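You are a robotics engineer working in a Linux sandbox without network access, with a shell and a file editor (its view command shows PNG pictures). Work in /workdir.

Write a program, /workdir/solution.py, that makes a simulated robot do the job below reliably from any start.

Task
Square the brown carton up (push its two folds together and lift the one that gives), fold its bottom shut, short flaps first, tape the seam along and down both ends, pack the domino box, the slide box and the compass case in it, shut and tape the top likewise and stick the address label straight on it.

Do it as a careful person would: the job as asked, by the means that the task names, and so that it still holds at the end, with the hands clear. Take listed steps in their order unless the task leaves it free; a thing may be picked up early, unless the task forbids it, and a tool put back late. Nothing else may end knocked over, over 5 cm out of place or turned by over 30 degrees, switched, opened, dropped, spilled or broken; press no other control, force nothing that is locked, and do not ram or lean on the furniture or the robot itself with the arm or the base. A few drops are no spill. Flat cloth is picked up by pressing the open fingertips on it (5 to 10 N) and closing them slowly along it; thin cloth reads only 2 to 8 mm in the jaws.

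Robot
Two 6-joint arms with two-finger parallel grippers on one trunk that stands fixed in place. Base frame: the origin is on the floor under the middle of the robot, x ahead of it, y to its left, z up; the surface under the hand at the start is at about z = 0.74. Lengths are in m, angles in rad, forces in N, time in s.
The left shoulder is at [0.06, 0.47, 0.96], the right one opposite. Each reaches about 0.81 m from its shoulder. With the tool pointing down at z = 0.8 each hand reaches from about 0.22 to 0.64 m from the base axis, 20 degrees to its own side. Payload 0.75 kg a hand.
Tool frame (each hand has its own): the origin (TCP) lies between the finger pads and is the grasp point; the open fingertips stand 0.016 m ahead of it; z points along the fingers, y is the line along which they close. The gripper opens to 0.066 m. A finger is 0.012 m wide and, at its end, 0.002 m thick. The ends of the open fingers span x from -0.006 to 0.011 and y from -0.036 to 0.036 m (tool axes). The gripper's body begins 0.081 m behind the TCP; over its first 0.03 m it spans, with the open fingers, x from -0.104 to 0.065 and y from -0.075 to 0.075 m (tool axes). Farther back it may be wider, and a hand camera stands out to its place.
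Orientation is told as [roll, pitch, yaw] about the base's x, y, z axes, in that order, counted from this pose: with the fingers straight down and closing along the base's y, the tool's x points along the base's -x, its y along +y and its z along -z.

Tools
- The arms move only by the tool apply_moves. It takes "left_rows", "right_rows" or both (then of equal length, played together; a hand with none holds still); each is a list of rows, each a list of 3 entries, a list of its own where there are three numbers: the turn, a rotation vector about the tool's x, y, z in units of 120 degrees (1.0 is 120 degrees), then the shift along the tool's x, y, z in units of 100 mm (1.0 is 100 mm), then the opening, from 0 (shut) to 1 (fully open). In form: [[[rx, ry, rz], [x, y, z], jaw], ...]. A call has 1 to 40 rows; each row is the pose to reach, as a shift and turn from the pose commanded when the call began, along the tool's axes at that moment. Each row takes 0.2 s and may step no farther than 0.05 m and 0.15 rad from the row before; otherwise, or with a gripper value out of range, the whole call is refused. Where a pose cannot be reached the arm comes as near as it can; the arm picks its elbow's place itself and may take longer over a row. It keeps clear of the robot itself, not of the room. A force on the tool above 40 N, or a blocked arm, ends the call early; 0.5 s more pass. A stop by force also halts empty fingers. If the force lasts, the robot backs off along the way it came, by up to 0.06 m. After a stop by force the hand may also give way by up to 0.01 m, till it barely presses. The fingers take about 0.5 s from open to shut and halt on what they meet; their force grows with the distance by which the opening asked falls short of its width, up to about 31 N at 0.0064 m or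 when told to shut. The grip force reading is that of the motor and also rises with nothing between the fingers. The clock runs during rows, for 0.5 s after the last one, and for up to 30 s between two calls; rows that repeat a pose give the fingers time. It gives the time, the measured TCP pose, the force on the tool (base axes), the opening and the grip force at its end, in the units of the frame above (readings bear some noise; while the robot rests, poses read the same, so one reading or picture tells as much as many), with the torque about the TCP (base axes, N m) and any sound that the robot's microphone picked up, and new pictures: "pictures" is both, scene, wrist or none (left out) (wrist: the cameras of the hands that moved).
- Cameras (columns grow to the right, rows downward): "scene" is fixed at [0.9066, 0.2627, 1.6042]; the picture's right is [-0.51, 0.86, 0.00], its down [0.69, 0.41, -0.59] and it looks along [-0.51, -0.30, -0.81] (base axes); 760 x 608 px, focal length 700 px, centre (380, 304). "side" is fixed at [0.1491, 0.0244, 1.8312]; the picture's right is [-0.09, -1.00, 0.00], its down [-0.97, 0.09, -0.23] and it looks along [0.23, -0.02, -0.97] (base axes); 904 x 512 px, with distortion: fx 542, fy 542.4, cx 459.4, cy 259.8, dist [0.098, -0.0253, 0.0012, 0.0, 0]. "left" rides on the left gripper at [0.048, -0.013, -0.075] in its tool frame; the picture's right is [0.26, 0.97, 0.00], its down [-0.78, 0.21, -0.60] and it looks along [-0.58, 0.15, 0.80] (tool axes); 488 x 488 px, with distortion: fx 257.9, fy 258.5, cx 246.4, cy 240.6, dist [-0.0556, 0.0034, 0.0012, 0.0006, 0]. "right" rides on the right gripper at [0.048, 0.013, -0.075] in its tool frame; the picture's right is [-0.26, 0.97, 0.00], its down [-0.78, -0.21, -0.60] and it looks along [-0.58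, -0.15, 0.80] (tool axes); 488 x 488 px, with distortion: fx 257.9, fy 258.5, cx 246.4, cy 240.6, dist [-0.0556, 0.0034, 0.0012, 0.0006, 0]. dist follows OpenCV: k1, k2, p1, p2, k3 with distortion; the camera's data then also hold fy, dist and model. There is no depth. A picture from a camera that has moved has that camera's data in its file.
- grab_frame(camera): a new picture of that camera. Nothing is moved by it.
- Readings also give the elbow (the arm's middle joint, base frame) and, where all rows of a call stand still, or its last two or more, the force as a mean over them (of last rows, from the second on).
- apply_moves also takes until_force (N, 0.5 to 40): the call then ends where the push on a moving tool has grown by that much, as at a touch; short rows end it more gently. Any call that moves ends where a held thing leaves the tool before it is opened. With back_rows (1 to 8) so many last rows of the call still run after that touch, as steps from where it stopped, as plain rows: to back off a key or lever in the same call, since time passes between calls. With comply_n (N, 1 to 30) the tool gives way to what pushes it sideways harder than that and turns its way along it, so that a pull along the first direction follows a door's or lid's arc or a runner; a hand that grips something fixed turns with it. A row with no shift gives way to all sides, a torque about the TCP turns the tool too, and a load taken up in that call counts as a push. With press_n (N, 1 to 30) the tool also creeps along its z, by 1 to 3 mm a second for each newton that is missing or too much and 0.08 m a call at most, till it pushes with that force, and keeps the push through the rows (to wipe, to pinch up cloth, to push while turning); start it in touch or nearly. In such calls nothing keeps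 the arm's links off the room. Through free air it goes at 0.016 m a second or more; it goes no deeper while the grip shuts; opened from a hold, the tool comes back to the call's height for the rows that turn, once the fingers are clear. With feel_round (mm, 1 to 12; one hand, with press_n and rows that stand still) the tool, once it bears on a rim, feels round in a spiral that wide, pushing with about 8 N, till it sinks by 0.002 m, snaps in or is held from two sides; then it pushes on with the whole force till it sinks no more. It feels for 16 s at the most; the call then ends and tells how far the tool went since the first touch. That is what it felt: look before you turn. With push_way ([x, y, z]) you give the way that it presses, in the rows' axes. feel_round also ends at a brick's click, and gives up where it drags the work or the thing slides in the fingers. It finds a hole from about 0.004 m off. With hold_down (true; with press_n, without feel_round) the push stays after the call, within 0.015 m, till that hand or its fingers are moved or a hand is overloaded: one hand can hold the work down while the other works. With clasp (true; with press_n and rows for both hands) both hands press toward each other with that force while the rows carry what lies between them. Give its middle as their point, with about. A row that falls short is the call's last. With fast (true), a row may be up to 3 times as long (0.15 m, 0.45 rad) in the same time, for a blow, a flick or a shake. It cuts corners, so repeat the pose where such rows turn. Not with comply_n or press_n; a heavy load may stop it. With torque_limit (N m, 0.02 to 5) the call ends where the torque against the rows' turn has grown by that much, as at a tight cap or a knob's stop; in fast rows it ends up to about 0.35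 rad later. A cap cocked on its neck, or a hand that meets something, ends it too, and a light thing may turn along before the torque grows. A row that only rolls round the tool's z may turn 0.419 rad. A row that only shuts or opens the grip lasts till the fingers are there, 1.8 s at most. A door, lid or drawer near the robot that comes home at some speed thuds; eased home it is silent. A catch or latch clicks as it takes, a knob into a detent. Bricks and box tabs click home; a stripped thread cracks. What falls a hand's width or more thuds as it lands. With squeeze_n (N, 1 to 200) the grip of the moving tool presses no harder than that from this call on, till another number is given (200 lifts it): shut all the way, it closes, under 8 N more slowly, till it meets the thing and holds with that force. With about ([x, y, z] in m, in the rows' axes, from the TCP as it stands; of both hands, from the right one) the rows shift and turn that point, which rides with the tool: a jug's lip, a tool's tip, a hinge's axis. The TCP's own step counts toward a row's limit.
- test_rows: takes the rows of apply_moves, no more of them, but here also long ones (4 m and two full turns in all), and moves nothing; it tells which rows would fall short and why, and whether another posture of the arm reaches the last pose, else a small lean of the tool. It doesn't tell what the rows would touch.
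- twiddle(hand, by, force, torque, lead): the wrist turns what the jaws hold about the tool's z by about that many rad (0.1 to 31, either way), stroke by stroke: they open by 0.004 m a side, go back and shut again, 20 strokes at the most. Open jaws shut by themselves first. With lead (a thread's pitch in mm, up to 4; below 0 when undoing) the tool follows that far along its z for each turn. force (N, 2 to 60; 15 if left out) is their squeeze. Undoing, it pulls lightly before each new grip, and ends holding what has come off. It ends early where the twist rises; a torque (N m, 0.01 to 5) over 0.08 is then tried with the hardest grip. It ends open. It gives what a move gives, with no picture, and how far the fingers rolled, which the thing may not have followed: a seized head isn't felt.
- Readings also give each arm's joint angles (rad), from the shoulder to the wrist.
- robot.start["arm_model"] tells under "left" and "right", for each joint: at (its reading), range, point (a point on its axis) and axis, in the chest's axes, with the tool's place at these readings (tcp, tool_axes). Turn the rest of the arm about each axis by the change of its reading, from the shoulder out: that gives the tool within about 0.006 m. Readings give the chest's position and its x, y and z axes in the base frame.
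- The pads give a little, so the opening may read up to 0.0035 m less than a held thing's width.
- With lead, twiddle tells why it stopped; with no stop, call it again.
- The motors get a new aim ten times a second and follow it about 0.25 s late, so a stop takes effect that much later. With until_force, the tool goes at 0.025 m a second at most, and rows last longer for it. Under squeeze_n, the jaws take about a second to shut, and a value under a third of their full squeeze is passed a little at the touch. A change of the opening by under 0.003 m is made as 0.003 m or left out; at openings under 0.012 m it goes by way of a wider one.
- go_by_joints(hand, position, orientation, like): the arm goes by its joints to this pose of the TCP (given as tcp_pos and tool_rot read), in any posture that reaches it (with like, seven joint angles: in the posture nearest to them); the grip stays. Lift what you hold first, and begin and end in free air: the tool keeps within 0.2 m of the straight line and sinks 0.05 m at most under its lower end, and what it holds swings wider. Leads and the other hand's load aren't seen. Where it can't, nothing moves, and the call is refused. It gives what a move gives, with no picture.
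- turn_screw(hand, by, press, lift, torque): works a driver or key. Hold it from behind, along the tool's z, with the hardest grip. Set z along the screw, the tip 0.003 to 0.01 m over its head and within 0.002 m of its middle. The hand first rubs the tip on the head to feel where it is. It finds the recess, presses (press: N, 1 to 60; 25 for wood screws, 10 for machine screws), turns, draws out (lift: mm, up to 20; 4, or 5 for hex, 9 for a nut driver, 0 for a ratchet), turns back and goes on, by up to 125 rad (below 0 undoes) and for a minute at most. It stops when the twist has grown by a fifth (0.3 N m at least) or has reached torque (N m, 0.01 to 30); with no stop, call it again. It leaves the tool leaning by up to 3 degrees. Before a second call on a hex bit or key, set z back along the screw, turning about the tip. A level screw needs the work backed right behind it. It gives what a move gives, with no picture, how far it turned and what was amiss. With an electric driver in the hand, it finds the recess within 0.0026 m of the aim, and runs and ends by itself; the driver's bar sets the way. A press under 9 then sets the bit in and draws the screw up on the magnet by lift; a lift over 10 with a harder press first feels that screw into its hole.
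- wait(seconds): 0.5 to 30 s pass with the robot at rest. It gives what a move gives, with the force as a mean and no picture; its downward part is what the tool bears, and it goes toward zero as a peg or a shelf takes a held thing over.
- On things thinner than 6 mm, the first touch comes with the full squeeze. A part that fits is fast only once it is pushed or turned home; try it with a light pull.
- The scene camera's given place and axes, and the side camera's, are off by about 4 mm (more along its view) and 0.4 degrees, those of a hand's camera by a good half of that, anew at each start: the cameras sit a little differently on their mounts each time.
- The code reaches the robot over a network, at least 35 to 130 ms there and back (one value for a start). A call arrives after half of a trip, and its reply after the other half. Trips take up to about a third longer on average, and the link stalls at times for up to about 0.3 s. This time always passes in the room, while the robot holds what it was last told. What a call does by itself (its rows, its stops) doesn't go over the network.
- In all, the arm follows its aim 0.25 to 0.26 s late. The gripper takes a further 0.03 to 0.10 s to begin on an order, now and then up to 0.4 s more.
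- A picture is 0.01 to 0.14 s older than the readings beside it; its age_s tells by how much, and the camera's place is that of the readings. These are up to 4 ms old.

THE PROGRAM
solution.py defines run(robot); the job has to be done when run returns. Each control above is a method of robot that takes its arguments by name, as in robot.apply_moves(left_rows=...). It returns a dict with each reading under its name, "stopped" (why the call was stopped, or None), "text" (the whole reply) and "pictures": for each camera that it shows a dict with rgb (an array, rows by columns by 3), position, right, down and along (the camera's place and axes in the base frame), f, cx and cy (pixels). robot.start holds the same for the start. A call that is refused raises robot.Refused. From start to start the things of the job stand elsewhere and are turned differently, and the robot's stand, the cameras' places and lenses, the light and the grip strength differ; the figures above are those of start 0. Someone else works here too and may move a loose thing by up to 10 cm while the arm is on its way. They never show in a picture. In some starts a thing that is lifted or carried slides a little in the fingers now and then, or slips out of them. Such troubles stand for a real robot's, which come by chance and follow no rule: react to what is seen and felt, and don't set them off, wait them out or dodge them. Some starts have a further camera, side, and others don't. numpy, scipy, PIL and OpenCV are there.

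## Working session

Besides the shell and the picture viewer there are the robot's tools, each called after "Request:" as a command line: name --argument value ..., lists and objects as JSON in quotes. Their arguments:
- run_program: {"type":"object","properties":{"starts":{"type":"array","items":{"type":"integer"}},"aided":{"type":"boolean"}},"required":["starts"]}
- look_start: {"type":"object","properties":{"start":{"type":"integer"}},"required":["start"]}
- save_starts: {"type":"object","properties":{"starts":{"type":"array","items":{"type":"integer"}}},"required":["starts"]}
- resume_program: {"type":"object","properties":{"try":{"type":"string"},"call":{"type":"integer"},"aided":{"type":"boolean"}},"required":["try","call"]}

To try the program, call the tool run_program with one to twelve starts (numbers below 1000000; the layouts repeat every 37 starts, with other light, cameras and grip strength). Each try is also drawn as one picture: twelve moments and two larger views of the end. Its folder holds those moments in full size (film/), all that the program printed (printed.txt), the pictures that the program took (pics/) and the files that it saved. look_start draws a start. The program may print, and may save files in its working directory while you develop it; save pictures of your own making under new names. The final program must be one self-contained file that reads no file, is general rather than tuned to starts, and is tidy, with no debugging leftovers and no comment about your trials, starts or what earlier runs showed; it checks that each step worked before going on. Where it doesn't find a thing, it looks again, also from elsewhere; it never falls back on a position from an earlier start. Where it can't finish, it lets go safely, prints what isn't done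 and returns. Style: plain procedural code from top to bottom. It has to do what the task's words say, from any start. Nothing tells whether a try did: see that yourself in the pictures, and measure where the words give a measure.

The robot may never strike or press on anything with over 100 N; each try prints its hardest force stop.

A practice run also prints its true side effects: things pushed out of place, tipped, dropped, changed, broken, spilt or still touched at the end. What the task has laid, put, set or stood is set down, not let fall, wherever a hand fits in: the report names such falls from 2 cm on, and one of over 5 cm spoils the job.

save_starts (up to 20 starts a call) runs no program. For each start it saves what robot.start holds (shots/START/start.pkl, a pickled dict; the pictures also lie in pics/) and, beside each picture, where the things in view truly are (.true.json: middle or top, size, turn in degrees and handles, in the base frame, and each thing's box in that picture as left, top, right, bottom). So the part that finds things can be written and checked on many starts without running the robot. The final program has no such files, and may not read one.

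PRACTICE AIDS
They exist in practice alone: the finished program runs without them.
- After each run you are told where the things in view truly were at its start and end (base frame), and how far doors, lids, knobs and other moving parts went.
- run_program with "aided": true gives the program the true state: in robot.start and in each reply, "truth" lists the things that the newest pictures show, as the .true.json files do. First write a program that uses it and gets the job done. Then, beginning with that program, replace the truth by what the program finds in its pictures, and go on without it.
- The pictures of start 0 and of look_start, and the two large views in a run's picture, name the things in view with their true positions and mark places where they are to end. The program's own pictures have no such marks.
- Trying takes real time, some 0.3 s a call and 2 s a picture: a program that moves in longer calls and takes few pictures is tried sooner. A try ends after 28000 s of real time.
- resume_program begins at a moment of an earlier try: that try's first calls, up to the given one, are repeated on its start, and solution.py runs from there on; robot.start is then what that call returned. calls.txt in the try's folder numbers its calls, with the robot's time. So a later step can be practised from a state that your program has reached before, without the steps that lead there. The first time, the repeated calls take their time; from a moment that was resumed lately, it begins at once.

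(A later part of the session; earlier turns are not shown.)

```bash
cd /workdir/dev; cat p7_fold.py
```

```text
# --------------------------------------------------- setting the carton up

def fold_jaws(angle):
    """For each hand at the folds of a carton that is open by this angle: the fingers' lean (degrees) and their opening."""
    lean = np.interp(angle, [2, 70, 100, 140], [13, 25, 25, 33])
    return (max(26, angle - 48), 0.0065 * (angle < 20)), (-lean, 0.0043 / np.sin(np.radians(lean)))


def at_folds(F, angle, slid=0.0, spread=0.0):
    """Both tools at the folds of the carton that lay flat at F, slid along itself and opened by an angle (degrees).

    The carton only gives if it is pushed level with its hinges. So the left hand stands with its rear fingertip on the
    table, the right one with its front fingertip on the carton, and the other two fingertips meet the folds.
    """
    a, u = np.radians(angle), F[:3, 0]
    (left, open_left), (right, open_right) = fold_jaws(angle)

    def finger(x, z, lean, y):
        R = frame(-Z * np.cos(np.radians(lean)) + u * np.sin(np.radians(lean)), -u)
        return pose(apply(F, [x + slid - FOLD, 0, z]) - R @ [0.002, -y, 0.016], R)

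    return (finger(-spread - CARD * np.sin(a), 0.0085 * np.sin(np.radians(left)), left, open_left / 2 + 0.002),
            finger(spread + LENGTH + BREADTH * np.cos(a), BREADTH * np.sin(a) + 2 * CARD - 0.0043, right, open_right / 2))


def slide_of(F):
    """How far the carton is pushed along itself while it opens, to stay in the right arm's reach."""
    return max(0.0, F[1, 3] + 0.085)


def hold_wall(wall, roll, along, depth=0.084, skew=0):
    """Tool pose that pinches a wall, by way of the open flap at the end to which its y points."""
    return wall @ tip([along, HEIGHT / 2 + FLAP - depth, 0], rot(Z, skew * np.sign(along)) @ frame(-Y, roll * Z))


def plan_standing():
    """The best way for the right hand to take the open carton by its upper wall and stand it bottom up."""
    square = np.r_[np.pi / 2, S['shape'][1:]]
    before = plates(S['carton'], S['shape'])
    wall = 0 if before[0, 2, 3] > before[2, 2, 3] else 2
    before, after = before[wall], plates(np.eye(4), square)[wall]
    hanging = before @ inv(after)
    goal = min((on_table(planar(*STAND, yaw), 0, square) for yaw in (ALONG, -ALONG)), key=lambda T: gap(T, hanging)[1])
    way = [on_table(between(hanging, goal, t), 0.025, square) for t in np.linspace(0, 1, int(gap(hanging, goal)[1] / 0.25) + 3)]
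    paths = [[hold_wall(before, roll, along, depth, skew) for depth, skew in ((-0.015, -15), (0.04, -8), (0.084, 0))]
             + [hold_wall(T @ after, roll, along) for T in way + [goal]]
             + [hold_wall(goal @ after, roll, along, depth, skew) for depth, skew in ((0.04, -8), (-0.012, -18))]
             for roll in (1, -1) for along in np.array([0.04, 0.06, 0.075]) * -np.sign(before[1, 0])]
    return paths, goal


def push(rows=4, **forces):
    """Change the forces with which the hands press."""
    move(forces=forces, rows=rows)


def slide_flat():
    """Drag the flat carton to its site, under the fingertips of both hands."""
    goal = S['flat site']

    def prepare():
        start, paths = flat_place(), []
        for hand in HANDS:
            holds_ = [tip([SIGN[hand] * x, 0, 0], rot(Z, swing_) @ frame(rot(Y, SIGN[hand] * lean) @ -Z, roll * Y))
                      for x, lean, swing_ in ((0.12, 0, 0), (0.12, 12, 0), (0.15, 12, 0), (0.155, 20, -30 * SIGN[hand])) for roll in (1, -1)]
            options = [[shifted(F @ H, z * Z) for F, z in ((start, 0.05), (start, 0.007), (goal, 0.007), (goal, 0.05))] for H in holds_]
            paths.append(enter(hand, options, obstacles(['table', 'carton']), 1))
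        return paths

    for _ in range(4):
        distance, angle = gap(flat_place(), goal)
        if distance < 0.007 and angle < 0.04:
            return
        paths = meet_carton(prepare, np.zeros(9))
        move(*(path[1] for path in paths), step=0.01)
        push(left=-6 * Z, right=-6 * Z)
        ends = [goal @ inv(flat_place()) @ path[1] for path in paths]
        push(3, **{hand: min(2.5, 150 * gap(path[1], end)[0]) * unit(end[:3, 3] - path[1][:3, 3]) - 6 * Z
                   for hand, path, end in zip(HANDS, paths, ends)})
        move(*ends, step=0.007)
        move(*(shifted(end, 0.06 * Z) for end in ends), forces={hand: np.zeros(3) for hand in HANDS}, step=0.012)
        note_carton(goal @ inv(flat_place()) @ S['carton'])
        if see_carton(np.zeros(9)) < 0.45:
            find_carton(np.zeros(9))
    raise Failed('the flat carton does not slide')


def opened(F, slid, angle):
    """Pose and shape of the carton that lay flat at F."""
    a = np.radians(angle)
    return lying(*apply(F, [slid + BREADTH / 2 * (np.cos(a) - 1), 0, 0])[:2], yaw_of(F), a), np.r_[a, np.zeros(8)]


def open_folds(F, first, slide):
    """Push the folds together till the carton is square, the harder the flatter it still is. Tells whether it gave."""
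    u, start = F[:3, 0], max(first, 28)
    fix = (aimed('right')[2, 3] - at_folds(F, first)[1][2, 3]) * Z

    def press(angles, force):
        """Gives by how much the fingertips are farther apart than the folds should be."""
        left, right = zip(*(at_folds(F, a, slide * np.clip(1.3 * (a - start) / (92 - start), 0, 1)) for a in angles))
        move(list(left), [shifted(T, fix) for T in right], {hand: opening / 0.066 for hand, (_, opening) in zip(HANDS, fold_jaws(angles[-1]))},
             step=0.008, rows=5 // len(angles), forces={'left': force * u - 3 * Z * (angles[-1] < 20), 'right': -force * u})
        tips = [apply(tool(hand), [0.002, -width(hand) / 2, 0.016]) for hand in HANDS]
        slack = np.linalg.norm(tips[1] - tips[0]) - 0.002 - np.abs(LENGTH + BREADTH * np.exp(1j * np.radians(angles[-1])))
        log('  folds', angles[-1], force, *[np.round(1000 * apply(inv(F), t), 1)[::2] for t in tips], 'slack %.1f' % (1000 * slack))  # DEV
        peek()  # DEV
        return slack

    press([first], 3)
    for low, high, force in ((0, 12, 17), (12, 28, 15), (28, 45, 10), (45, 65, 7), (65, 92, 5)):
        if first < 12 and low == 0 and press([first], force) < -0.025:
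            return False
        if first < high:
            slack = press(np.linspace(max(low, first), high, 5)[1:], force)
            if high == 28 and (slack < -0.025 or (slack > 0.005 and press([28], 22) > 0.005)):
                press([15, first], 8)
                return False
    return True


def square_up():
    """Push the two folds together and lift the right one; then bend the corners past square so that they stay."""
    for _ in range(6):
        angle = max(2, np.degrees(S['shape'][0]) - 1.5)
        if angle > 70:
            return
        if angle < 6:
            slide_flat()

        def laid():
            return flat_place() @ pose([BREADTH / 2 * (1 - np.cos(S['shape'][0])), 0, 0])

        def prepare():
            return [enter(hand, [[shifted(T, z * Z) for z in (0.06, 0.015, 0)]], obstacles(['table', 'carton']), opening / 0.066, 0.008)
                    for hand, T, (_, opening) in zip(HANDS, at_folds(laid(), angle, 0, 0.008), fold_jaws(angle))]

        paths = meet_carton(prepare, np.r_[3 * (angle > 6), np.zeros(8)])
        F = laid()
        u, slide = F[:3, 0], slide_of(F)
        S['guesses'] = [opened(F, slide / 2, a) for a in (2, 24, 40, 58, 80, 100)]
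        for k, step, within in ((1, 0.015, 0.0015), (2, 0.006, 0.0007)):
            move(*(path[k] for path in paths), step=step)
            settle(within, **{hand: path[k] for hand, path in zip(HANDS, paths)})
        gave = open_folds(F, angle, slide)
        push(right=-12 * Z - 3 * u) if gave else push(left=np.zeros(3), right=np.zeros(3))
        move(left=shifted(aimed('left'), 0.02 * Z - 0.025 * u), forces={'left': np.zeros(3)}, step=0.01)
        move(left=shifted(aimed('left'), 0.15 * Z - 0.07 * u))
        for angles, force in (((98, 104, 110), 11), ((118, 126, 134, 142), 5), ((130, 116, 102), 0)) if gave else ():
            move(right=[at_folds(F, a, slide)[1] for a in angles], step=0.008, forces={'right': -force * (Z + 0.15 * u)})
            peek()  # DEV
        move(right=shifted(aimed('right'), 0.02 * u + 0.05 * Z), step=0.01)
        note_carton(*opened(F, slide * gave, 86 if gave else 2))
        find_carton((12,) + (2,) * 8, S['guesses'])
    raise Failed('the carton does not stay open')


def stand_up():
    """Stand the open carton on the edges of its top flaps."""
    for _ in range(3):
        if S['carton'][2, 2] > 0.9:
            return
        park('left')
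        (path,) = meet_carton(lambda: [enter('right', plan_standing()[0], obstacles(['carton']), 0.5, 0.012)])
        goal = plan_standing()[1]
        S['guesses'] = [(S['carton'], S['shape']), (goal, S['shape'])]
        move(right=path[1:3], step=0.012)
        settle(right=path[2])
        grip(right=0)
        move(right=path[3], step=0.01)
        move(right=path[4:-3], step=0.015, angle=0.06)
        move(right=path[-3], step=0.005)
        peek()  # DEV
        grip(right=0.4)
        move(right=path[-2:], step=0.012)
        note_carton(goal)
        find_carton((8,) + (4,) * 8, S['guesses'][:1])
    raise Failed('the carton does not stand')


# ------------------------------------------------------ shutting the flaps

def own_side(hand):
    """The deck, turned so that its y points to the hand's end."""
    return deck() @ pose(R=rot(Z, 90 + 90 * SIGN[hand]))


def on_short(hand, roll, angle, lean, radius=0.048, x=0.0):
    """Fingertips on the outside of the short flap at the hand's end, side by side across the carton."""
    a, R = np.radians(angle), frame(rot(X, -lean) @ -Z, roll * X)
    normal = np.array([0, np.cos(a), np.sin(a)])
    point = np.array([x, (LENGTH + CARD) / 2 - radius * np.sin(a), radius * np.cos(a) - 1.5 * CARD])
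    return own_side(hand) @ tip(point + normal * (CARD / 2 + 0.0055 * abs(normal @ R[:, 0])), R)


def on_long(hand, roll, lean, angle):
    """Closed fingertips on the outside of a long flap: the near one for the right hand, the far one for the left."""
    a, R = np.radians(angle), rot(Z, np.interp(angle, [0, 50], [-15, 0])) @ frame(rot(X, -lean) @ -Z, roll * X)
    point = [(BREADTH + CARD) / 2 - 0.056 * np.sin(a) + 0.005 * np.cos(a), 0.02, 0.056 * np.cos(a) + 0.006 * np.sin(a) - CARD / 2]
    return own_side(hand) @ tip(point, R)


def forked(hand, radius, leans):
    """Ways to pinch a hand's long flap at a radius from its hinge, bend it in, ease it back and leave it."""
    first = long_flap(hand)[1]
    stages = [(first, 0.06), (first, radius)] + [(a, radius) for a in np.linspace(first, 56, 4)[1:]] + [(25, radius), (25, 0.085)]
    return [[own_side(hand) @ pose([(BREADTH + CARD) / 2, 0, -CARD / 2], rot(Y, -a)) @ tip([0, 0.078, r], frame(rot(X, -lean) @ -Z, roll * X))
             for a, r in stages] for lean in leans for roll in (1, -1)]


def long_flap(hand):
    """The plate number of a hand's long flap, and its angle in degrees."""
    flap = upper_flaps()[int(hand == 'left')]
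    return flap, np.degrees(S['shape'][flap - 3])


def fold_first_flap():
    """Hold the near wall with the left hand, and square the corners by folding in the right short flap."""
    def prepare():
        wall = deck() @ pose([-(BREADTH + CARD) / 2, 0, -(HEIGHT + CARD) / 2], np.column_stack([Y, Z, X]))
        wall[:3, 3] = plates(S['carton'], S['shape'])[upper_flaps()[0] % 4, :3, 3]
        paths = [[hold_wall(wall, roll, 0.05, depth) for depth in (-0.015, 0.04, 0.084)] for roll in (1, -1)]
        return [enter('left', paths, obstacles(['carton']), 0.5, 0.012)]

    (pinch,) = meet_carton(prepare)
    near, _, right, _ = upper_flaps()
    move(left=pinch[1:], step=0.012)
    settle(left=pinch[2])
    grip(left=0)
    shape = np.r_[np.pi / 2, S['shape'][1:]]
    square = plates(S['carton'], S['shape'])[near % 4] @ inv(plates(np.eye(4), shape)[near % 4])
    goal = planar(*SITE, min((ALONG, -ALONG), key=lambda yaw: abs(wrap(yaw - yaw_of(square)))), square[2, 3])
    change = goal @ inv(planar(*square[:2, 3], yaw_of(square), square[2, 3]))
    move(left=[shifted(pinch[2], 0.004 * Z), shifted(change @ pinch[2], 0.004 * Z), change @ pinch[2]], step=0.008, angle=0.05)
    note_carton(change @ square, shape)
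    peek()  # DEV
    stages = [(a, 40, 0.055, 0.028) for a in (-38, -10, 5, 25)] + [(45, 42, 0.053, 0.02), (70, 44, 0.05, 0.008)]
    paths = [[on_short('right', roll, *stage) for stage in stages + [(a, 44, 0.045) for a in (90, 110, 120)]] for roll in (1, -1)]
    path = enter('right', paths, around(right, right % 4), 1, 0.012, 14)
    move(right=path[1:6], step=0.0055)
    move(right=path[6:], jaws={'right': 0.5}, step=0.006)
    peek()  # DEV
    call('wait', seconds=8)
    move(right=path[-2:3:-1] + [shifted(path[4], 0.04 * Z - 0.02 * deck()[:3, 1])], step=0.012)
    set_flaps([right], [75])
    grip(left=0.5)
    move(left=change @ pinch[0], step=0.02)
    peek()  # DEV


def press_long_flap(hand):
    """Push a hand's long flap down, and keep the carton on the table by it."""
    flap, angle = long_flap(hand)
    paths = [[on_long(hand, roll, lean, a) for a in np.linspace(angle - 26, 90, 9)] for lean in (48, 40, 33) for roll in (1, -1)]
    path = enter(hand, paths, around(flap, flap % 4), 0, 0.008, 14)
    move(**{hand: path[1:]}, step=0.006)
    push(**{hand: -15 * Z})
    set_flaps([flap], [90])
    peek()  # DEV


def release_long_flaps():
    call('wait', seconds=10)
    move(*(shifted(aimed(hand), 0.07 * Z - 0.03 * SIGN[hand] * Y) for hand in HANDS), forces={hand: np.zeros(3) for hand in HANDS}, step=0.01)
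    set_flaps(upper_flaps()[:2], [53, 53])


def fold_other_flaps():
    """Fold in the left short flap, then the long flaps over both short ones. One hand always holds the carton.

    The right hand pinches the near flap so deep that its inner finger keeps the right short flap down.
    """
    near, far, right, left = upper_flaps()

    def prepare():
        shorts = [[on_short('left', roll, a, 48, 0.05, 0.02) for a in (-28, 0, 20, 45, 70, 90, 108)] for roll in (1, -1)]
        return [enter('left', shorts, around(left, left % 4), 0, 0.012, 14),
                enter('right', forked('right', -0.002, [40]), obstacles(['carton']), 0.4, 0.008)]

    short, fork = meet_carton(prepare, (3,) + (8,) * 8)
    move(right=fork[1], step=0.01)
    grip(right=0)
    move(left=short[1:], step=0.006)
    move(right=fork[2:5], step=0.006, angle=0.05)
    peek()  # DEV
    move(left=[short[-2], shifted(short[-2], 0.06 * Z + 0.06 * deck()[:3, 1])], step=0.012)
    set_flaps([near, right, left], [50, 90, 90])
    see_carton((2,) + (6,) * 8)
    pinch = enter('left', forked('left', 0.035, [52, 58, 64]), obstacles(['carton']), 0.4, 0.008)
    move(left=pinch[1], step=0.01)
    grip(left=0)
    move(left=pinch[2:5], step=0.006, angle=0.05)
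    set_flaps([far], [50])
    peek()  # DEV
    for hand, path, flap in (('right', fork, near), ('left', pinch, far)):
        move(**{hand: path[5]}, step=0.006, angle=0.05)
        grip(**{hand: 0.4})
        peek()  # DEV
        move(**{hand: path[6]}, step=0.01)
        set_flaps([flap], [27])
        see_carton((2,) + (6,) * 8)
        press_long_flap(hand)
    release_long_flaps()


def shut_flaps():
    glance()
    clear_zone(site_zone())
    for _ in range(6):
        near, far, right, left = np.degrees(S['shape'][upper_flaps() - 3])
        check(max(near, far) < 38 or min(right, left) > 70, 'a short flap is not under the long ones')
        if min(near, far) > 42:
            return
        if right < 45:
            fold_first_flap()
        elif gap(deck(), planar(*SITE, 0, deck()[2, 3]))[0] > 0.025 or abs(yaw_of(deck())) > 0.17:
            turn_carton(SITE, ALONG)
            continue
        elif max(near, far) < 38:
            fold_other_flaps()
        else:
            for hand in HANDS if far > near else HANDS[::-1]:
                see_carton()
                press_long_flap(hand)
            release_long_flaps()
        find_carton((4,) + (6,) * 8, flaps=True)
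    raise Failed('the flaps do not stay folded')
```

```bash
cd /workdir/dev; cat p8_tape.py
```

```text
# ------------------------------------------------ turning the carton about

CORNER = np.array([LENGTH / 2 + CARD, BREADTH / 2 + CARD])


def round_edge(point, out, up, lean, roll, back=0.0):
    """Open jaws astride an edge of the carton; the fingers lean from along the edge (0) to square on it (90 degrees)."""
    a = np.radians(lean)
    return tip(point + (back - 0.033 + 0.006 * abs(np.cos(a))) * out, frame(-out * np.sin(a) - up * np.cos(a), roll * np.cross(up, out)))


def turn_carton(place, yaw):
    """Take the carton by two opposite edges and slide it to a place, with its seam at this yaw."""
    goal = planar(*place, yaw - ALONG, deck()[2, 3])

    def way():
        return [between(deck(), goal, t) for t in np.linspace(0, 1, int(gap(deck(), goal)[1] / 0.2) + 3)]

    def prepare():
        paths = []
        for hand in HANDS:
            point, out, options = np.r_[-SIGN[hand] * CORNER[::-1], -0.022], -SIGN[hand] * unit(X + Y), []
            for lean, roll in [(lean, roll) for lean in (20, 30, 40) for roll in (1, -1)]:
                H, off_ = round_edge(point, out, Z, lean, roll), shifted(round_edge(point, out, Z, lean, roll, 0.025), 0.02 * Z)
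                if any(clearance(hand, q, S['things']['carton'], 1, first=14) > 0.006 for q in postures(hand, deck() @ H)):
                    options.append([deck() @ off_] + [T @ H for T in way()] + [goal @ off_])
            paths.append(enter(hand, options, obstacles(['carton']), 1))
        return paths

    for _ in range(3):
        distance, angle = gap(deck(), goal)
        if distance < 0.012 and angle < 0.06:
            return
        paths, start = meet_carton(prepare), deck()
        holds_ = [inv(start) @ path[1] for path in paths]
        move(*(path[1] for path in paths), step=0.008)
        for T in way():
            force = 6 * T[:3, :3] @ unit(np.r_[CORNER[::-1], 0])
            move(*(T @ H for H in holds_), forces={'left': -force, 'right': force}, step=0.012, angle=0.06, rows=4)
        push(left=np.zeros(3), right=np.zeros(3))
        move(*(goal @ inv(start) @ path[0] for path in paths), step=0.012)
        note_carton(goal @ inv(start) @ S['carton'])
        find_carton((1,) + (6,) * 8)
    raise Failed('the carton does not turn')


def turn_over():
    """Clasp the carton by two opposite edges and roll it about its diagonal onto its bottom."""
    slant = np.arctan2(CORNER[1], CORNER[0])
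    goal = planar(*SITE, slant, TABLE + 0.078 + CARD)

    def way():
        start = deck() @ pose([0, 0, -0.078], turn(-slant * Z))
        middle = planar(*(start[:2, 3] + SITE) / 2, 0, 0.98)
        rise, sink = ([(T, 0), (shifted(T, 0.03 * Z), 0), (between(shifted(T, (0.98 - T[2, 3]) * Z), middle, 0.4), 0.6)] for T in (start, goal))
        return [(T, 0, k) for T, k in rise] + [(middle, a, 1) for a in range(0, 181, 15)] + [(T, 180, k) for T, k in sink[::-1]]

    def clasp(hand, roll, T, rolled, share, back=0.0):
        out = rot(Y, rolled) @ turn((slant - np.pi / 4) * Z) @ (-SIGN[hand] * Y)
        lean = 50 + 40 * share
        return T @ round_edge(-SIGN[hand] * np.linalg.norm(CORNER) * Y, out, rot(Y, rolled) @ Z, lean if rolled < 90 else 180 - lean, roll, back)

    def prepare():
        return [enter(hand, [[clasp(hand, roll, *way()[0], 0.04)] + [clasp(hand, roll, *stage) for stage in way()]
                             + [clasp(hand, roll, *way()[-1], 0.04)] for roll in (1, -1)], obstacles(['carton']), 1) for hand in HANDS]

    if S['carton'][2, 2] < 0:
        return
    glance()
    clear_zone(site_zone())
    paths, stages = meet_carton(prepare), way()
    S['guesses'] = [(goal @ pose(R=rot(Y, 180)) @ inv(stages[0][0]) @ S['carton'], S['shape'])]
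    move(*(path[1] for path in paths), step=0.008)
    for first, last in ((0, 0), (1, 1), (2, 2), (3, 3), (4, 15), (16, 16), (17, 17), (18, 18)):
        force = 6 * stages[last][0][:3, 1]
        move(*(path[first + 1:last + 2] for path in paths), forces={'left': -force, 'right': force}, step=0.012, angle=0.08,
             rows=4 if first == last else 2)
    peek()  # DEV
    push(left=np.zeros(3), right=np.zeros(3))
    move(*(path[-1] for path in paths), step=0.012)
    note_carton(*S['guesses'][0])
    find_carton((1,) + (6,) * 8)


# ------------------------------------------------------------------ taping

ROLLER, RADIUS = np.array([0.141, -0.05, 0]), 0.0125
END = LENGTH / 2 + CARD + RADIUS - 0.001
# How the hand holds the gun: the TCP in the gun's frame, then the gun's swing, twist and roll between the fingers.
GUN_HUNG = np.array([-0.063, -0.017, -0.012, np.radians(47), 0, 0])
GUN_PLATE = np.array([[x, y, z] for x, y in ((-0.024, 0.012), (0.075, 0.012), (0.147, -0.045), (0.141, -0.058), (-0.024, -0.04))
                      for z in (-0.028, -0.025)])
GUN_BALLS = np.array([[x, -0.017, 0, 0.018] for x in np.arange(-0.14, -0.03, 0.025)]
                     + [[*corner, 0.024] for corner in drum(0.036, 0.0085, 0.032, -0.008, 0.008).reshape(9, -1, 3)[:, :2].reshape(-1, 3)]
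                     + [[x, y, z, 0.017] for x, y in ((0.10, -0.03), (0.125, -0.025), (0.137, -0.046)) for z in (-0.014, 0.014)]
                     + [[x, -0.038, -0.027, 0.012] for x in np.arange(-0.02, 0.1, 0.025)])


def gun_grip(grasp):
    return pose(grasp[:3], turn(-grasp[4] * Z) @ turn(-grasp[3] * Y) @ turn(grasp[5] * X) @ GUN_GRASP[:3, :3])


def load_gun(grasp):
    G = inv(gun_grip(grasp))
    S['grasp'], S['point']['right'] = grasp, apply(G, ROLLER)
    S['load']['right'] = np.c_[apply(G, GUN_BALLS[:, :3]), GUN_BALLS[:, 3]]
    S['weight']['right'] = (apply(G, [0.02, 0, 0]), 3.4)


def see_gun(twist):
    """Note how the gun lies between the fingers, given about how far it is twisted. Gives its twist in degrees."""
    check(width('right') > 0.012, 'the tape gun has slipped out of the hand')
    T, views = tool('right'), look(*fixed_cameras(), 'right')
    *fixed, own = [v['T'] for v in views]
    expected = np.r_[S['grasp'][:4], np.radians(twist), 0]

    def fit(change, doubt, windows):
        x, spread, counts = refine(views, lambda x: (shifted(T, x[6:]) @ inv(gun_grip(x[:6])))[None],
                                   silhouette(KINDS['tape gun'][1] + [(GUN_PLATE, None)]), np.r_[expected + change, 0, 0, 0],
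                                   doubt + [0.003] * 3, windows + [12, 8, 5, 3, 3], lambda x: fixed + [shifted(own, x[6:])])
        report_gun(views, x[:6], spread, counts)  # DEV
        return counts[:, 0].sum() / (counts[:, 1].sum() + 20), x[:6]

    best = fit(0, [0.005, 0.0015, 0.003, 0.025, 0.05, 0.015], [16])
    for change in (0, [0.015, 0, 0, 0, 0, 0], [-0.015, 0, 0, 0, 0, 0], [0.012, 0, 0.02, 0, 0, 0], [0, 0, 0, -0.15, 0, 0]):
        if best[0] < 0.4:
            share, grasp = fit(change, [0.006, 0.002, 0.006, 0.06, 0.06, 0.02], [24])
            best = (share, grasp) if share > best[0] + 0.05 else best
    load_gun(best[1] if best[0] > 0.25 else expected)
    return np.degrees(S['grasp'][4])


def rolling(s, z, lean, twist, x=0.0):
    """Tool pose with the gun's roller at s along the seam and z over the deck; the gun leans the way that it goes.

    Twisted backward, the gun tips over a finger's edge and so loses some of its swing."""
    a = np.radians(lean)
    R = np.column_stack([[0, -np.sin(a), -np.cos(a)], [0, -np.cos(a), np.sin(a)], -X])
    swing_ = S['grasp'][3] + 0.9 * np.radians(min(twist + 1, 0))
    return deck() @ pose([x, s, z] - R @ ROLLER, R) @ gun_grip(np.r_[S['grasp'][:3], swing_, np.radians(twist), S['grasp'][5]])


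def plan_seam():
    stages = [(-0.15, 0.03, 12, 0), (-0.14, -0.042, 0, 0), (-0.105, 0, 0, 8), (-0.105, 0.02, 20, 3), (0, 0.005, 20, 3),
              (0.135, 0, 20, 3), (0.132, 0, 64, 0), (0.11, -0.05, 62, -7), (0.15, -0.05, 34, -6)]
    return rate('right', [rolling(*stage) for stage in stages], obstacles(['carton']), None)


def take_gun():
    """Take the gun by its handle and let it swing down against the hand."""
    _, *arc = approach('right', 'tape gun', plan_gun, 0.8)
    move(right=arc[0], step=0.015)
    settle(right=arc[0])
    grip(right=0, rest=6)
    check(holds('right', 0.022), 'the tape gun is not between the fingers')
    move(right=arc[1:], step=0.012)
    note_held('right', 'tape gun', None)
    load_gun(GUN_HUNG)
    move(right=shifted(arc[-1], 0.04 * Z))
    see_gun(0)
    log('  seam', plan_seam()[0])  # DEV
    check(np.all(np.abs(S['grasp'] - GUN_HUNG)[:4] < [0.015, 0.01, 0.01, 0.12]) and plan_seam()[1] is not None,
          'the tape gun does not hang as it should')


def put_gun():
    """Set the gun down where it was, roller first, and let it swing flat."""
    gun = S['home'] if gap(S['home'], S['rest']['tape gun'])[0] < 0.025 else S['rest']['tape gun']
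    mark, q, (above, *arc) = plan_gun(shifted(gun, gun[:3, :3] @ np.maximum((S['grasp'] - GUN_HUNG)[:3] * [1, 0, 1], [-1, 0, 0])))
    check(q is not None, 'the tape gun can not be put back')
    travel('right', nearest('right', shifted(arc[-1], 0.03 * Z), q[-1]), None, 0.015)
    move(right=arc[:1:-1], step=0.012)
    unload('right')
    note_thing('tape gun', gun)
    move(right=arc[1::-1], step=0.008)
    settle(right=arc[0])
    grip(right=0.8)
    move(right=above, step=0.02)
    find_thing('tape gun', look(*fixed_cameras(), 'right'), [(gun[:2, 3], 0.1)])


def roll_to(s, z, lean, twist, along=0.0, down=0.0, **options):
    """Move the roller to a place on its track, pressing along the seam and down with these forces."""
    move(right=rolling(s, z, lean, twist), forces={'right': along * deck()[:3, 1] - down * Z}, **{'step': 0.005, 'angle': 0.05, **options})
    gun_truth('%4.0f %4.0f %2.0f %4.1f F%.1f' % (1000 * s, 1000 * z, lean, twist, along + down))  # DEV


def hold_flaps():
    """Press both long flaps shut with the left hand's fingers, one on each side of the seam."""
    def prepare():
        paths = [[deck() @ tip([0, 0.01, z], rot(Z, -swing_) @ frame(rot(X, -lean) @ -Z, -X)) for z in (0.075, 0.03, 0.003)]
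                 for lean, swing_ in ((55, 0), (52, 15))]
        return [enter('left', paths, obstacles(['carton']), 1, 0.008)]

    (path,) = meet_carton(prepare)
    move(left=path[1:], step=0.008)
    push(left=-20 * Z)
    set_flaps(upper_flaps()[:2], [90, 90])
    see_carton((1,) + (1,) * 8)


def hold_beside():
    """Shift the left hand from the seam to the far flap, out of the gun's way."""
    move(left=shifted(aimed('left'), 0.025 * Z + 0.03 * deck()[:3, 1]), forces={'left': np.zeros(3)}, rows=4)
    path = enter('left', [[deck() @ tip([0.058, 0.03, z], frame(rot(Y, 52) @ -Z, Y)) for z in (0.028, 0.003)]], obstacles(['carton']), 0, 0.008)
    move(left=path[1], step=0.008)
    push(left=-20 * Z)


def tape_far_end():
    """Press the roller on the far end till the tape takes, and roll it up. Gives the force that this took.

    Pressing on an end twists the gun in the fingers by about a degree for each newton."""
    roll_to(-0.138, -0.04, 0, 0, step=0.012)
    settle(0.002, right=rolling(-0.138, -0.04, 0, 0))
    listen()
    for k, force in enumerate((4, 5, 6, 7)):
        roll_to(-END, 0.0015 * k - 0.04, 0, force, force, rows=3)
        if 'rip' in listen():
            break
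    roll_to(-END, -0.027, 0, force + 1, force + 1)
    roll_to(-END, -0.001, 0, force + 1, force + 1)
    check('rip' in listen(), 'the tape does not take on the far end')
    return force


def tape_along():
    """Take the roller over the far edge, find the tape's end there, and roll along the seam."""
    roll_to(-END - 0.002, 0, 0, 3, rows=5)
    roll_to(-END - 0.002, 0.012, 6, 2.5)
    roll_to(-0.12, 0.02, 14, 2.5)
    roll_to(-0.105, 0.02, 20, 2.5)
    sounds = listen()
    for s in (-0.104, -0.115, -0.125):
        roll_to(s, RADIUS, 20, 2.5, down=8, rows=5)
        roll_to(-0.056, RADIUS, 20, 2.5, down=8)
        heard_ = listen()
        sounds += heard_
        if 'rip' in heard_:
            break
    hold_beside()
    roll_to(0.06, RADIUS, 20, 3, down=8, step=0.006)
    sounds += listen()
    roll_to(0.105, RADIUS, 20, 3, down=8, step=0.006)
    roll_to(0.134, RADIUS, 20, 3, down=7, step=0.004)
    last = listen()
    check('rip' in last and 'snap' not in sounds + last, 'the tape does not run along the seam')


def tape_near_end(force):
    """Meet the near end below its edge, press till the tape is heard to go on, roll down and tip the blade on."""
    roll_to(0.133, 0.004, 20, 0, rows=4)
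    roll_to(0.133, 0.004, 64, -1, step=0.007)
    twist = see_gun(-1)
    mark('near')  # DEV
    roll_to(0.133, -0.013, 64, twist)
    settle(0.002, 2, right=rolling(0.133, -0.013, 64, twist))
    roll_to(END, -0.013, 63, twist, -3, rows=4)
    roll_to(END, -0.013, 62, -2, -force, rows=4)
    for k in range(4):
        for z in (0.005 * k - 0.014, -0.028):
            roll_to(END, z, 62, 0.5 - force, -force - k / 2, rows=3)
        sounds = listen()
        if 'rip' in sounds:
            break
    check('rip' in sounds and 'snap' not in sounds, 'the tape does not go on down the near end')
    for z in (-0.038, -0.048, -0.04):
        roll_to(END, z, 60, 0.5 - force, -force - k / 2 - 0.5)
    for lean in (46, 38, 33, 29, 25, 21):
        roll_to(END + 0.0002 * (60 - lean), -0.04, lean, 1 - force, 3 - force, angle=0.04)
        if 'snap' in listen():
            break
    log('  CUT', lean, k, force)  # DEV
    roll_to(0.15, -0.04, 36, -4)
    roll_to(0.14, 0.05, 45, -4, step=0.008)


def lay_tape():
    """Lay one strip up the far end, along the seam and down the near end."""
    hold_flaps()
    q = plan_seam()[1]
    check(q is not None, 'the tape gun does not reach the seam')
    travel('right', q[0], None, 0.012)
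    see_gun(0)
    mark('wall')  # DEV
    force = tape_far_end()
    tape_along()
    tape_near_end(min(force + 2, 7))
    move(left=shifted(aimed('left'), 0.05 * Z + 0.03 * deck()[:3, 0]), right=rolling(0.05, 0.09, 45, -4), forces={'left': np.zeros(3)}, rows=4)
    see_gun(-3)


def turn_for_taping():
    glance()
    clear_zone(site_zone())
    turn_carton(SITE, TURNED)


def tape_seam():
    turn_for_taping()
    take_gun()
    lay_tape()
    put_gun()
    find_carton((1,) + (3,) * 8)
    keep('tape', pack_views(look(*fixed_cameras(), *HANDS)))  # DEV
    check(np.all(S['shape'][upper_flaps()[:2] - 3] > np.radians(80)), 'the tape does not hold the flaps down')
```

```bash
cd /workdir/dev; cat p9_job.py dev_rt.py
```

```text
# ---------------------------------------------------- packing and labelling

def in_carton(name):
    """Look down into the open carton for the colour of a box."""
    middle, hand = S['carton'][:3, 3], hand_for(S['rest'][name][:3, 3])
    enter(hand, [[camera_on(hand, middle + [0, -SIGN[hand] * y, 0.33], middle, rot(Z, a) @ X)] for y in (0.02, 0.07) for a in range(0, 360, 45)],
          obstacles(), 1, 0.02)
    (v,), points = look(hand), apply(deck(), lattice((-0.065, 0.065), (-0.1, 0.1), -0.055, 40))
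    share = np.mean(LIDS[name](sample(cv2.GaussianBlur(v['rgb'], (0, 0), 1.5), project(v, points))) & ~behind_arms(v, points))
    log('  IN', name, round(share, 2))  # DEV
    keep('in', pack_views([v]))  # DEV
    return share > 0.04


def pack_box(name):
    across, along, foot, tilt = STOWAGE[name]

    def prepare():
        T = deck() @ pose([across, along, 0], rot(X, tilt))
        T[2, 3] = foot + BOXES[name][0][2]
        T = T @ box_grasp(name, 0.043 - across, 28)
        return [enter(hand, [[shifted(T, (0.95 - foot) * Z), T]], obstacles(['carton']), None, 0.015)]

    glance()
    clear_zone(site_zone())
    park(HANDS[hand_for(S['place'][name][:3, 3]) == 'left'])
    hand = take_box(name, lambda T: plan_packing(name, T))
    ((above, T),) = meet_carton(prepare, (1,) + (4,) * 8)
    settle(**{hand: above})
    check_box(hand)
    for height in (0.08, 0.03, 0):
        move(**{hand: shifted(T, height * Z)}, step=0.012)
        settle(**{hand: shifted(T, height * Z)}, tries=1)
    peek(name)  # DEV
    unload(hand)
    grip(**{hand: 1})
    move(**{hand: above}, step=0.02)
    peek(name)  # DEV
    check(in_carton(name), 'the %s is not in the carton' % name)
    S['done'].append(name)


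def pack():
    for name in STOWAGE:
        if name not in S['done']:
            if gap(deck(), planar(*SITE, 0, deck()[2, 3]))[0] > 0.025 or abs(yaw_of(deck())) > 0.17:
                turn_carton(SITE, ALONG)
            pack_box(name)
    park()


def pinching(F, x, z, pitch, roll):
    """Tool pose that holds the label by its front end; F has its x along the label."""
    return F @ tip([x, 0, z], frame(rot(Y, pitch) @ X, roll * Z))


def see_label(roll):
    """Where the fingers hold the label (along, across, turn, droop), or None if it isn't between them."""
    T, views = tool('left'), look(*fixed_cameras(), 'left')

    def held(x):
        return (T @ inv(planar(*x[:3], 0) @ pinching(np.eye(4), 0, 0, -np.degrees(x[3]), roll)) @ pose(R=rot(Z, -90)))[None]

    grasp, _, counts = refine(views, held, silhouette(KINDS['label'][1][:1]), [-0.034, 0, 0, 0.1], [0.006, 0.006, 0.15, 0.1], [20, 12, 8, 5, 3])
    t = true_pose('label'); H = held(grasp)[0]  # DEV
    log('  LABEL', np.round(grasp * [1000, 1000, 57.3, 57.3], 1), ' '.join('%d/%d' % tuple(c) for c in counts), *([np.round(1000 * (H[:3, 3] - t['centre'] - off())), round(np.degrees(yaw_of(H)) - t['yaw'], 1)] if t else []))  # DEV
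    keep('label', pack_views(views))  # DEV
    return grasp if is_seen(counts) else None


def take_label():
    """Pinch the end of the label that stands out of the feeder and pull it off."""
    def plan(T):
        F, blocks = T @ pose(R=rot(Z, 90)), obstacles(['label'])
        paths = [[pinching(F, x, z, 25, roll) for x, z in ((-0.08, 0), (-0.034, 0), (-0.05, 0.003), (-0.08, 0.01), (-0.12, 0.03), (-0.12, 0.08))]
                 for roll in (1, -1)]
        return choose('left', paths, blocks, 0.3)

    for _ in range(3):
        path = approach('left', 'label', plan, 0.3)
        roll = np.sign(path[0][2, 1])
        settle(left=path[0])
        move(left=path[1], step=0.006)
        settle(0.001, left=path[1])
        grip(left=0, rest=5)
        move(left=path[2:5], step=0.004)
        move(left=path[5], step=0.015)
        if see_label(roll) is not None:
            S['roll'] = roll
            note_held('left', 'label', np.array([[0.002, 0, z, 0.033] for z in (0.04, 0.065)]))
            return
        grip(left=0.3)
    raise Failed('the label does not come off its feeder')


def stick_label():
    """Lay the label beside the seam and along it, far end first, and press it on."""
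    def spot():
        return deck() @ pose([0.038, 0, 0.002], rot(Z, -90))

    def laying(along=-0.034, across=0.0, turned=0.0, droop=0.0):
        reach = LABEL[1] - along
        arc = [pinching(spot() @ planar(LABEL[1] - reach * np.cos(a), across, turned, reach * np.sin(a)), 0, 0, pitch, roll)
               for a, pitch in zip(np.radians([43, 30, 20, 11]), (35, 33, 31, 30))]
        return [shifted(arc[0], 0.035 * Z), shifted(arc[0], 0.008 * Z)] + arc

    park('right')
    if 'left' not in S['held']:
        check('label' in S['place'], 'the label is not in its feeder')
        turn_for_taping()
        take_label()
    roll = S['roll']
    mark('label')  # DEV
    meet_carton(lambda: [enter('left', [laying()], obstacles(['carton']), None)], (1,) + (1,) * 8)
    grasp = see_label(roll)
    check(grasp is not None, 'the label has slipped out of the hand')
    path = laying(*grasp)
    unload('left')
    move(left=path[:2], step=0.01)
    settle(0.001, left=path[1])
    move(left=path[2:], step=0.004)
    peek('label')  # DEV
    P = spot()
    dab = enter('right', [[P @ tip([0.036, 0, z], frame(rot(X, lean) @ -Z, roll * X)) for z in (0.03, 0)]
                          for lean in (20, 35) for roll in (1, -1)], obstacles(['carton']), 0)[1]
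    move(right=dab, step=0.006)
    push(right=-6 * Z)
    grip(left=0.1)
    move(left=shifted(aimed('left'), 0.002 * Z - 0.02 * P[:3, 0]), step=0.003)
    move(left=shifted(aimed('left'), 0.04 * Z - 0.03 * P[:3, 0]), step=0.006)
    park('left')
    for x, y in [(x, y) for x in (-0.011, -0.061) for y in (0, 0.022, -0.022)]:
        T = shifted(dab, P[:3, :3] @ [x, y, -0.001])
        move(right=[shifted(aimed('right'), 0.012 * Z), shifted(T, 0.012 * Z)], jaws={'right': 0.42}, forces={'right': np.zeros(3)}, step=0.012)
        move(right=T, forces={'right': -6 * Z}, rows=4)
    move(right=shifted(aimed('right'), 0.05 * Z), forces={'right': np.zeros(3)}, step=0.01)
    find_carton((1,) + (1,) * 8)
    peek('label')  # DEV


def tidy_up():
    """Put the tape gun back where it belongs."""
    glance()
    home, gun = S['home'], S['place']['tape gun']
    if np.any(np.greater(gap(home, gun), [0.025, 0.3])):
        zone = np.vstack([thing_balls('tape gun', between(gun, home, t), 0.012) for t in (0.5, 1)])
        shift = next((d for d in np.arange(0, 0.1, 0.01) if cdist([SITE + [0, d]], zone[:, :2]).min() > 0.165), 0.1)
        if shift > 0:
            turn_carton(SITE + [0, shift], TURNED)
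        shift_gun(home)
        check(np.all(np.less(gap(home, S['place']['tape gun']), [0.035, 0.42])), 'the tape gun is not back in its place')
    park()


# ----------------------------------------------------------------- the job

def back_off(hand):
    """Take a hand a little away from what it touches, by the way that has the most room."""
    T, blocks, other = aimed(hand), obstacles(), other_arm(hand)
    ways = [-T[:3, 2], Z - T[:3, 2], Z] + [rot(Z, a) @ X + up * Z for a in range(0, 360, 45) for up in (0.2, 1)]
    paths = [follow(hand, [shifted(T, d * unit(way + 1e-6)) for d in (0.015, 0.035, 0.06)]) for way in ways]
    path = max((path for path in paths if path), default=None,
               key=lambda path: sum(min(clearance(hand, q, blocks, None, other), 0.02) for q in path))
    if path:
        move(**{hand: fk(hand, path[-1])}, step=0.01)


def let_go():
    """Ease off, take the hands away from what they touch and put back what they carry."""
    for hand in HANDS:
        resync(hand)
        if width(hand) < 0.012 and S['held'].get(hand) != 'label':
            unload(hand)
    for hand in free_hands():
        grip(**{hand: min(1, width(hand) / 0.066 + 0.3)})
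    for hand in [*S['load'], *free_hands()]:
        back_off(hand)
    for hand in free_hands():
        park(hand)
    for hand, name in list(S['held'].items()):
        if name == 'tape gun':
            put_gun()
        elif name in BOXES:
            put_box(hand, S['rest'][name])


def take_stock():
    """Look anew at the carton, and at the other things: any of them may have been dropped or moved."""
    shapes, standing = [S['shape']], abs(S['carton'][2, 2]) > 0.9
    for angles in ((0, 0, 0, 0), (0, 0, 70, 0), (27, 27, 90, 90), (53, 53, 90, 90), (90, 90, 90, 90)) if standing else ():
        shapes.append(S['shape'].copy())
        shapes[-1][upper_flaps() - 3] = np.radians(angles)
    find_carton((8,) + (6,) * 8, S['guesses'] + [(S['carton'], shape) for shape in shapes[1:]], standing)
    for name in [name for name in S['rest'] if name != 'label' and name not in S['done']]:
        if name in BOXES and name not in S['place'] and S['carton'][2, 2] < -0.9 and in_carton(name):
            S['done'].append(name)
        else:
            park()
            middle = S['place'].get(name, S['rest'][name])[:2, 3]
            find_thing(name, look(*fixed_cameras(), *HANDS), [(middle, 0.1), (middle, 0.25), (SITE, 0.3)])


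def persist(step):
    """Do a step; after a mishap let go, look at how things are and go on from there."""
    S['guesses'] = []
    for attempt in range(6):
        try:
            if attempt:
                let_go()
            if attempt and 'home' in S:
                take_stock()
            return step()
        except Failed as trouble:
            print('Trouble:', trouble)
            log('TROUBLE', attempt, str(trouble)[:90], '@', ' '.join('%s:%d' % (f.name, f.lineno) for f in traceback.extract_tb(trouble.__traceback__)[1:] if f.name not in ('check', 'play', 'move', 'swing')), '#%d' % S['n']); look(*fixed_cameras()); show('carton', 'box', 'gun', 'case', 'address')  # DEV
    raise Failed('too many mishaps')


STEPS = [('finding the carton', learn_arms), ('finding the other things', find_things), ('making room', make_room),
         ('squaring the carton', square_up), ('standing it up', stand_up), ('folding its bottom', shut_flaps),
         ('turning it', turn_for_taping), ('taping its bottom', tape_seam), ('turning it over', turn_over), ('packing', pack),
         ('folding its top', shut_flaps), ('turning it again', turn_for_taping), ('taping its top', tape_seam),
         ('labelling', stick_label), ('putting the tape gun back', tidy_up)]

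# ---- DEV runtime
import sys, pickle, base64, time, traceback
np.set_printoptions(precision=4, suppress=True, linewidth=220)
def log(*a, **k):
    with open('log.txt', 'a') as f: print(*a, file=f, **k)
def after_call(name, r):
    S['n'] = S.get('n', 0) + 1
    if name != 'grab_frame': LINK.pop('truth', None)
    if r.get('truth') is not None: LINK.setdefault('truth', {}).update({t['name']: t for t in r['truth']})
    if name == 'grab_frame': return
    s = '#%d t=%.0f' % (S['n'], r['time_s'])
    for h in HANDS:
        if h in S['aim'] and LINK.get('was' + h) is not S['aim'][h]:
            LINK['was' + h] = S['aim'][h]
            M, C = tool(h), aimed(h)
            LINK.setdefault('raw', []).append((h, joints(h), S['cmd'][h], r[h + '_wrist_force'], r[h + '_ft_torque'], S['aim'][h]))
            s += ' | %s %s e%s r%s F%s w%.1f g%.0f' % (h[0], np.round(M[:3, 3], 3), np.round((M[:3, 3] - C[:3, 3]) * 1000).astype(int), np.round(np.degrees(rotvec(M[:3, :3] @ C[:3, :3].T)), 1), np.round(r[h + '_wrist_force']).astype(int), r[h + '_width'] * 1000, r[h + '_gripper_force'])
    if r['stopped']: s += ' STOP ' + str(r['stopped'])[:110]
    extra = [l for l in r['text'].split('\n') if not l.startswith(('stops so far', 'stopped in', 'left_', 'right_', 'chest', 'time_s', 'left joints', 'right joints'))]
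    for l in extra:
        if l.startswith('heard'): LINK.setdefault('heard', []).append(l[7:])
    if LINK.get('quiet') == 2: extra = [l for l in extra if not l.startswith('heard') or 'crack' in l or 'thud' in l]
    if not LINK.get('quiet') or r['stopped'] or extra: log(' '.join(s.split()), *extra)
def mark(name):
    log('== MARK', name, S.get('n', 0))
    S['last'] = {k: v for k, v in LINK['last'].items() if k not in ('pictures', 'truth')}
    pickle.dump(S, open('mark_%s.pkl' % name, 'wb'))
def show(*names):
    T = LINK.get('truth', {})
    now = lambda n: '%.0f' % T['brown carton ' + n]['now'] if 'brown carton ' + n in T else '?'
    for n, t in T.items():
        if any(k in n for k in names) and 'now' not in t and 'centre' in t and n != 'brown carton': log('     T', n, t['centre'], 'yaw', t['yaw'], 'tilt', t['tilt'], t['foot_top_z'])
    if 'carton' in names and T:
        t = T.get('brown carton')
        log('     C', *([t['centre'], 'yaw', t['yaw'], 'tilt', t['tilt']] if t else []), 'corner', now('left wall'), now('right wall'), *[e + ' ' + ','.join(now('%s %s flap' % (w, e)) for w in ('front', 'right', 'back', 'left')) for e in ('bottom', 'top')])
def peek(*names, cam='side'):
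    v = look(cam); show('carton', *names); return v[0]
def keep(name, x):
    LINK['kept'] = LINK.get('kept', 0) + 1
    pickle.dump(x, open('keep_%03d_%s.pkl' % (S.get('n', 0), name), 'wb'))
def true_carton():
    """carton frame from the truth: front wall's middle, and flap pivots"""
    T = LINK.get('truth', {}); g = lambda n: T.get('brown carton ' + n)
    out = {}
    for k, n in enumerate(['front', 'right', 'back', 'left']):
        for e, (end, off) in enumerate((('bottom', 4), ('top', 8))):
            t = g('%s %s flap' % (n, end))
            if t: out[off + k] = (np.array(t['centre']), t['now'])
    return out
def report_carton(views, T, shape, spread, counts):
    P = plates(T, shape); tr = true_carton(); e = ''
    if tr:
        C = np.array([c for c, a in tr.values()]) + off()
        E = min((np.array([P[k - k % 4 + (k + r) % 4][:3, 3] for k in tr]) - C for r in (0, 2)), key=lambda E: np.abs(E).sum()) * 1000
        e = 'err %s dev %s' % (np.round(E.mean(0)).astype(int), np.round(np.abs(E - E.mean(0)).max(0)).astype(int))
    log('  FIT', np.round(T[:3, 3], 3), 'yaw %.0f' % np.degrees(yaw_of(T)), ','.join('%.0f' % a for a in np.degrees(shape)), '%.2f' % (counts[:, 0].sum() / (counts[:, 1].sum() + 20)), ' '.join('%d/%d' % tuple(c) for c in counts), e)
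def heard():
    h = LINK.pop('heard', []); return ','.join(h)
TRUE_NAME = {'tape gun': 'blue tape gun', 'label': 'address label'}
def report_thing(name, views, place, spread, counts):
    t = LINK.get('truth', {}).get(TRUE_NAME.get(name, name)); e = ''
    if t: e = 'err %s %.1f' % (np.round((place[:2] - t['centre'][:2] - off()[:2]) * 1000, 1), (np.degrees(place[2]) - t['yaw'] + 90) % 180 - 90 if name in BOXES else (np.degrees(place[2]) - t['yaw'] + 180) % 360 - 180)
    log('  THING %-12s' % name, np.round(place[:2], 3), '%.0f' % np.degrees(wrap(place[2])), e, 'spread', np.round(spread[:2] * 1000, 1), ' '.join('%d/%d' % tuple(c) for c in counts))
def off(): return S.get('off', np.zeros(3))
def note_offset(place):
    t = LINK.get('truth', {}).get('brown carton')
    if LINK.get('truth'): S['off'] = np.zeros(3)
    if t:
        S['off'] = np.r_[apply(planar(*place), [-0.075, 0, 0])[:2] - t['centre'][:2], 0]; log('OFF', S['off'] * 1000, 'yaw', round(np.degrees(place[2]) - t['yaw'], 1))
def pack_views(views): return dict(views=[{k: (x.astype(np.float16) if k == 'rgb' else x) for k, x in v.items() if k != 'soft'} for v in views], truth=LINK.get('truth'), S={k: x for k, x in S.items() if k != 'last'})
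def true_pose(name):
    t = LINK.get('truth', {}).get(TRUE_NAME.get(name, name))
    return t
def report_held(name, hand, G, views, spread, counts):
    t = true_pose(name); e = ''; T = tool(hand) @ inv(G)
    if t:
        e = 'err(tool) %s' % np.round(tool(hand)[:3, :3].T @ (T[:3, 3] - t['centre'] - off()) * 1000, 1)
        if 'handles' in t:
            v = tool(hand)[:3, :3].T @ (np.array(t['centre']) - t['handles'][0]); e += ' true lam %.1f' % np.degrees(np.arctan2(v[2], v[0]))
    log('  HELD', name, np.round(G[:3, 3] * 1000, 1), 'lam %.1f' % np.degrees(np.arctan2(G[0, 2], abs(G[0, 0]))), e, 'spread', np.round(spread[[0, 2, 4]] * [1000, 1000, 57], 1), ' '.join('%d/%d' % tuple(c) for c in counts))
    keep('held', dict(pack_views(views), G=G, name=name, hand=hand, T=tool(hand)))
def report_gun(views, g, spread, counts):
    t = true_pose('tape gun'); T = tool('right') @ inv(gun_grip(g)); e = ''; D = inv(deck())
    if t:
        c, h = apply(inv(T), t['centre'] + off()), apply(inv(T), t['handles'][0] + off())
        v = c - h; yaw = np.arctan2(v[1], v[0]) - np.arctan2(0.017, 0.093); pit = np.arctan2(-v[2], np.hypot(v[0], v[1]))
        e = 'true %s' % np.round(apply(D @ T @ pose(c, turn([0, 0, yaw]) @ turn([0, pit, 0])), ROLLER) * 1000).astype(int)
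    x = (D @ T)[:3, 0]
    log('  GUN', np.round(g[:3] * 1000).astype(int), np.degrees(g[3:]).round(1), 'at', np.round(apply(D @ T, ROLLER) * 1000).astype(int), e, 'lean %.0f' % np.degrees(np.arctan2(-x[1], -x[2])),
        'F', np.round(D[:3, :3] @ LINK['last']['right_wrist_force']).astype(int), 'w%.1f' % (1000 * width('right')), ' '.join('%d/%d' % tuple(c) for c in counts), heard())
    keep('gun', dict(pack_views(views), g=g, T=tool('right')))
def dev_run(robot, first, last, resume=None, without=()):
    import zlib
    LINK.update(quiet=2, without=without)
    try:
        if resume:
            S.update(pickle.loads(zlib.decompress(base64.b64decode(resume)))); LINK.update(robot=robot, last=robot.start)
            if not isinstance(S['rest'], dict): S['rest'] = {'tape gun': S['rest']}
            if 'tape gun' in S['place']: S.setdefault('home', S['place']['tape gun'])
            if 'left_tcp_pos' not in robot.start: LINK['last'] = S['last']
        else: begin(robot)
        if 'experiment' in globals(): return experiment(robot)
        for k in range(first, last + 1):
            t0 = time.time(); persist(STEPS[k][1]); h = heard()
            log('STEP', k, STEPS[k][0], 'done t=%.0f' % LINK['last']['time_s'], 'real %.0f' % (time.time() - t0), h[:80]); mark(str(k + 1))
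    except Exception as e:
        log('FAIL', traceback.format_exc()[-700:]); print('FAIL', repr(e)[:200])
        try: look(*fixed_cameras(), *HANDS); show('carton')
        except Exception: pass
def gun_truth(what):
    if 'off' not in S: return log('  ', what, heard())
    look('scene'); t = true_pose('tape gun')
    if not t: return log('  ', what, heard())
    T = tool('right') @ inv(gun_grip(S['grasp'])); D = inv(deck())
    c, h = apply(inv(T), t['centre'] + off()), apply(inv(T), t['handles'][0] + off())
    v = c - h; yaw = np.arctan2(v[1], v[0]) - np.arctan2(0.017, 0.093); pit = np.arctan2(-v[2], np.hypot(v[0], v[1]))
    W = D @ T @ pose(c, turn([0, 0, yaw]) @ turn([0, pit, 0]))
    log('  ', what, np.round(apply(W, ROLLER) * 1000).astype(int), 'tw %.1f p %.1f' % (np.degrees(yaw + S['grasp'][4]), np.degrees(pit)), 'tilt', t['tilt'], 'F', np.round(D[:3, :3] @ LINK['last']['right_wrist_force']).astype(int), 'w%.1f' % (1000 * width('right')), heard())
```

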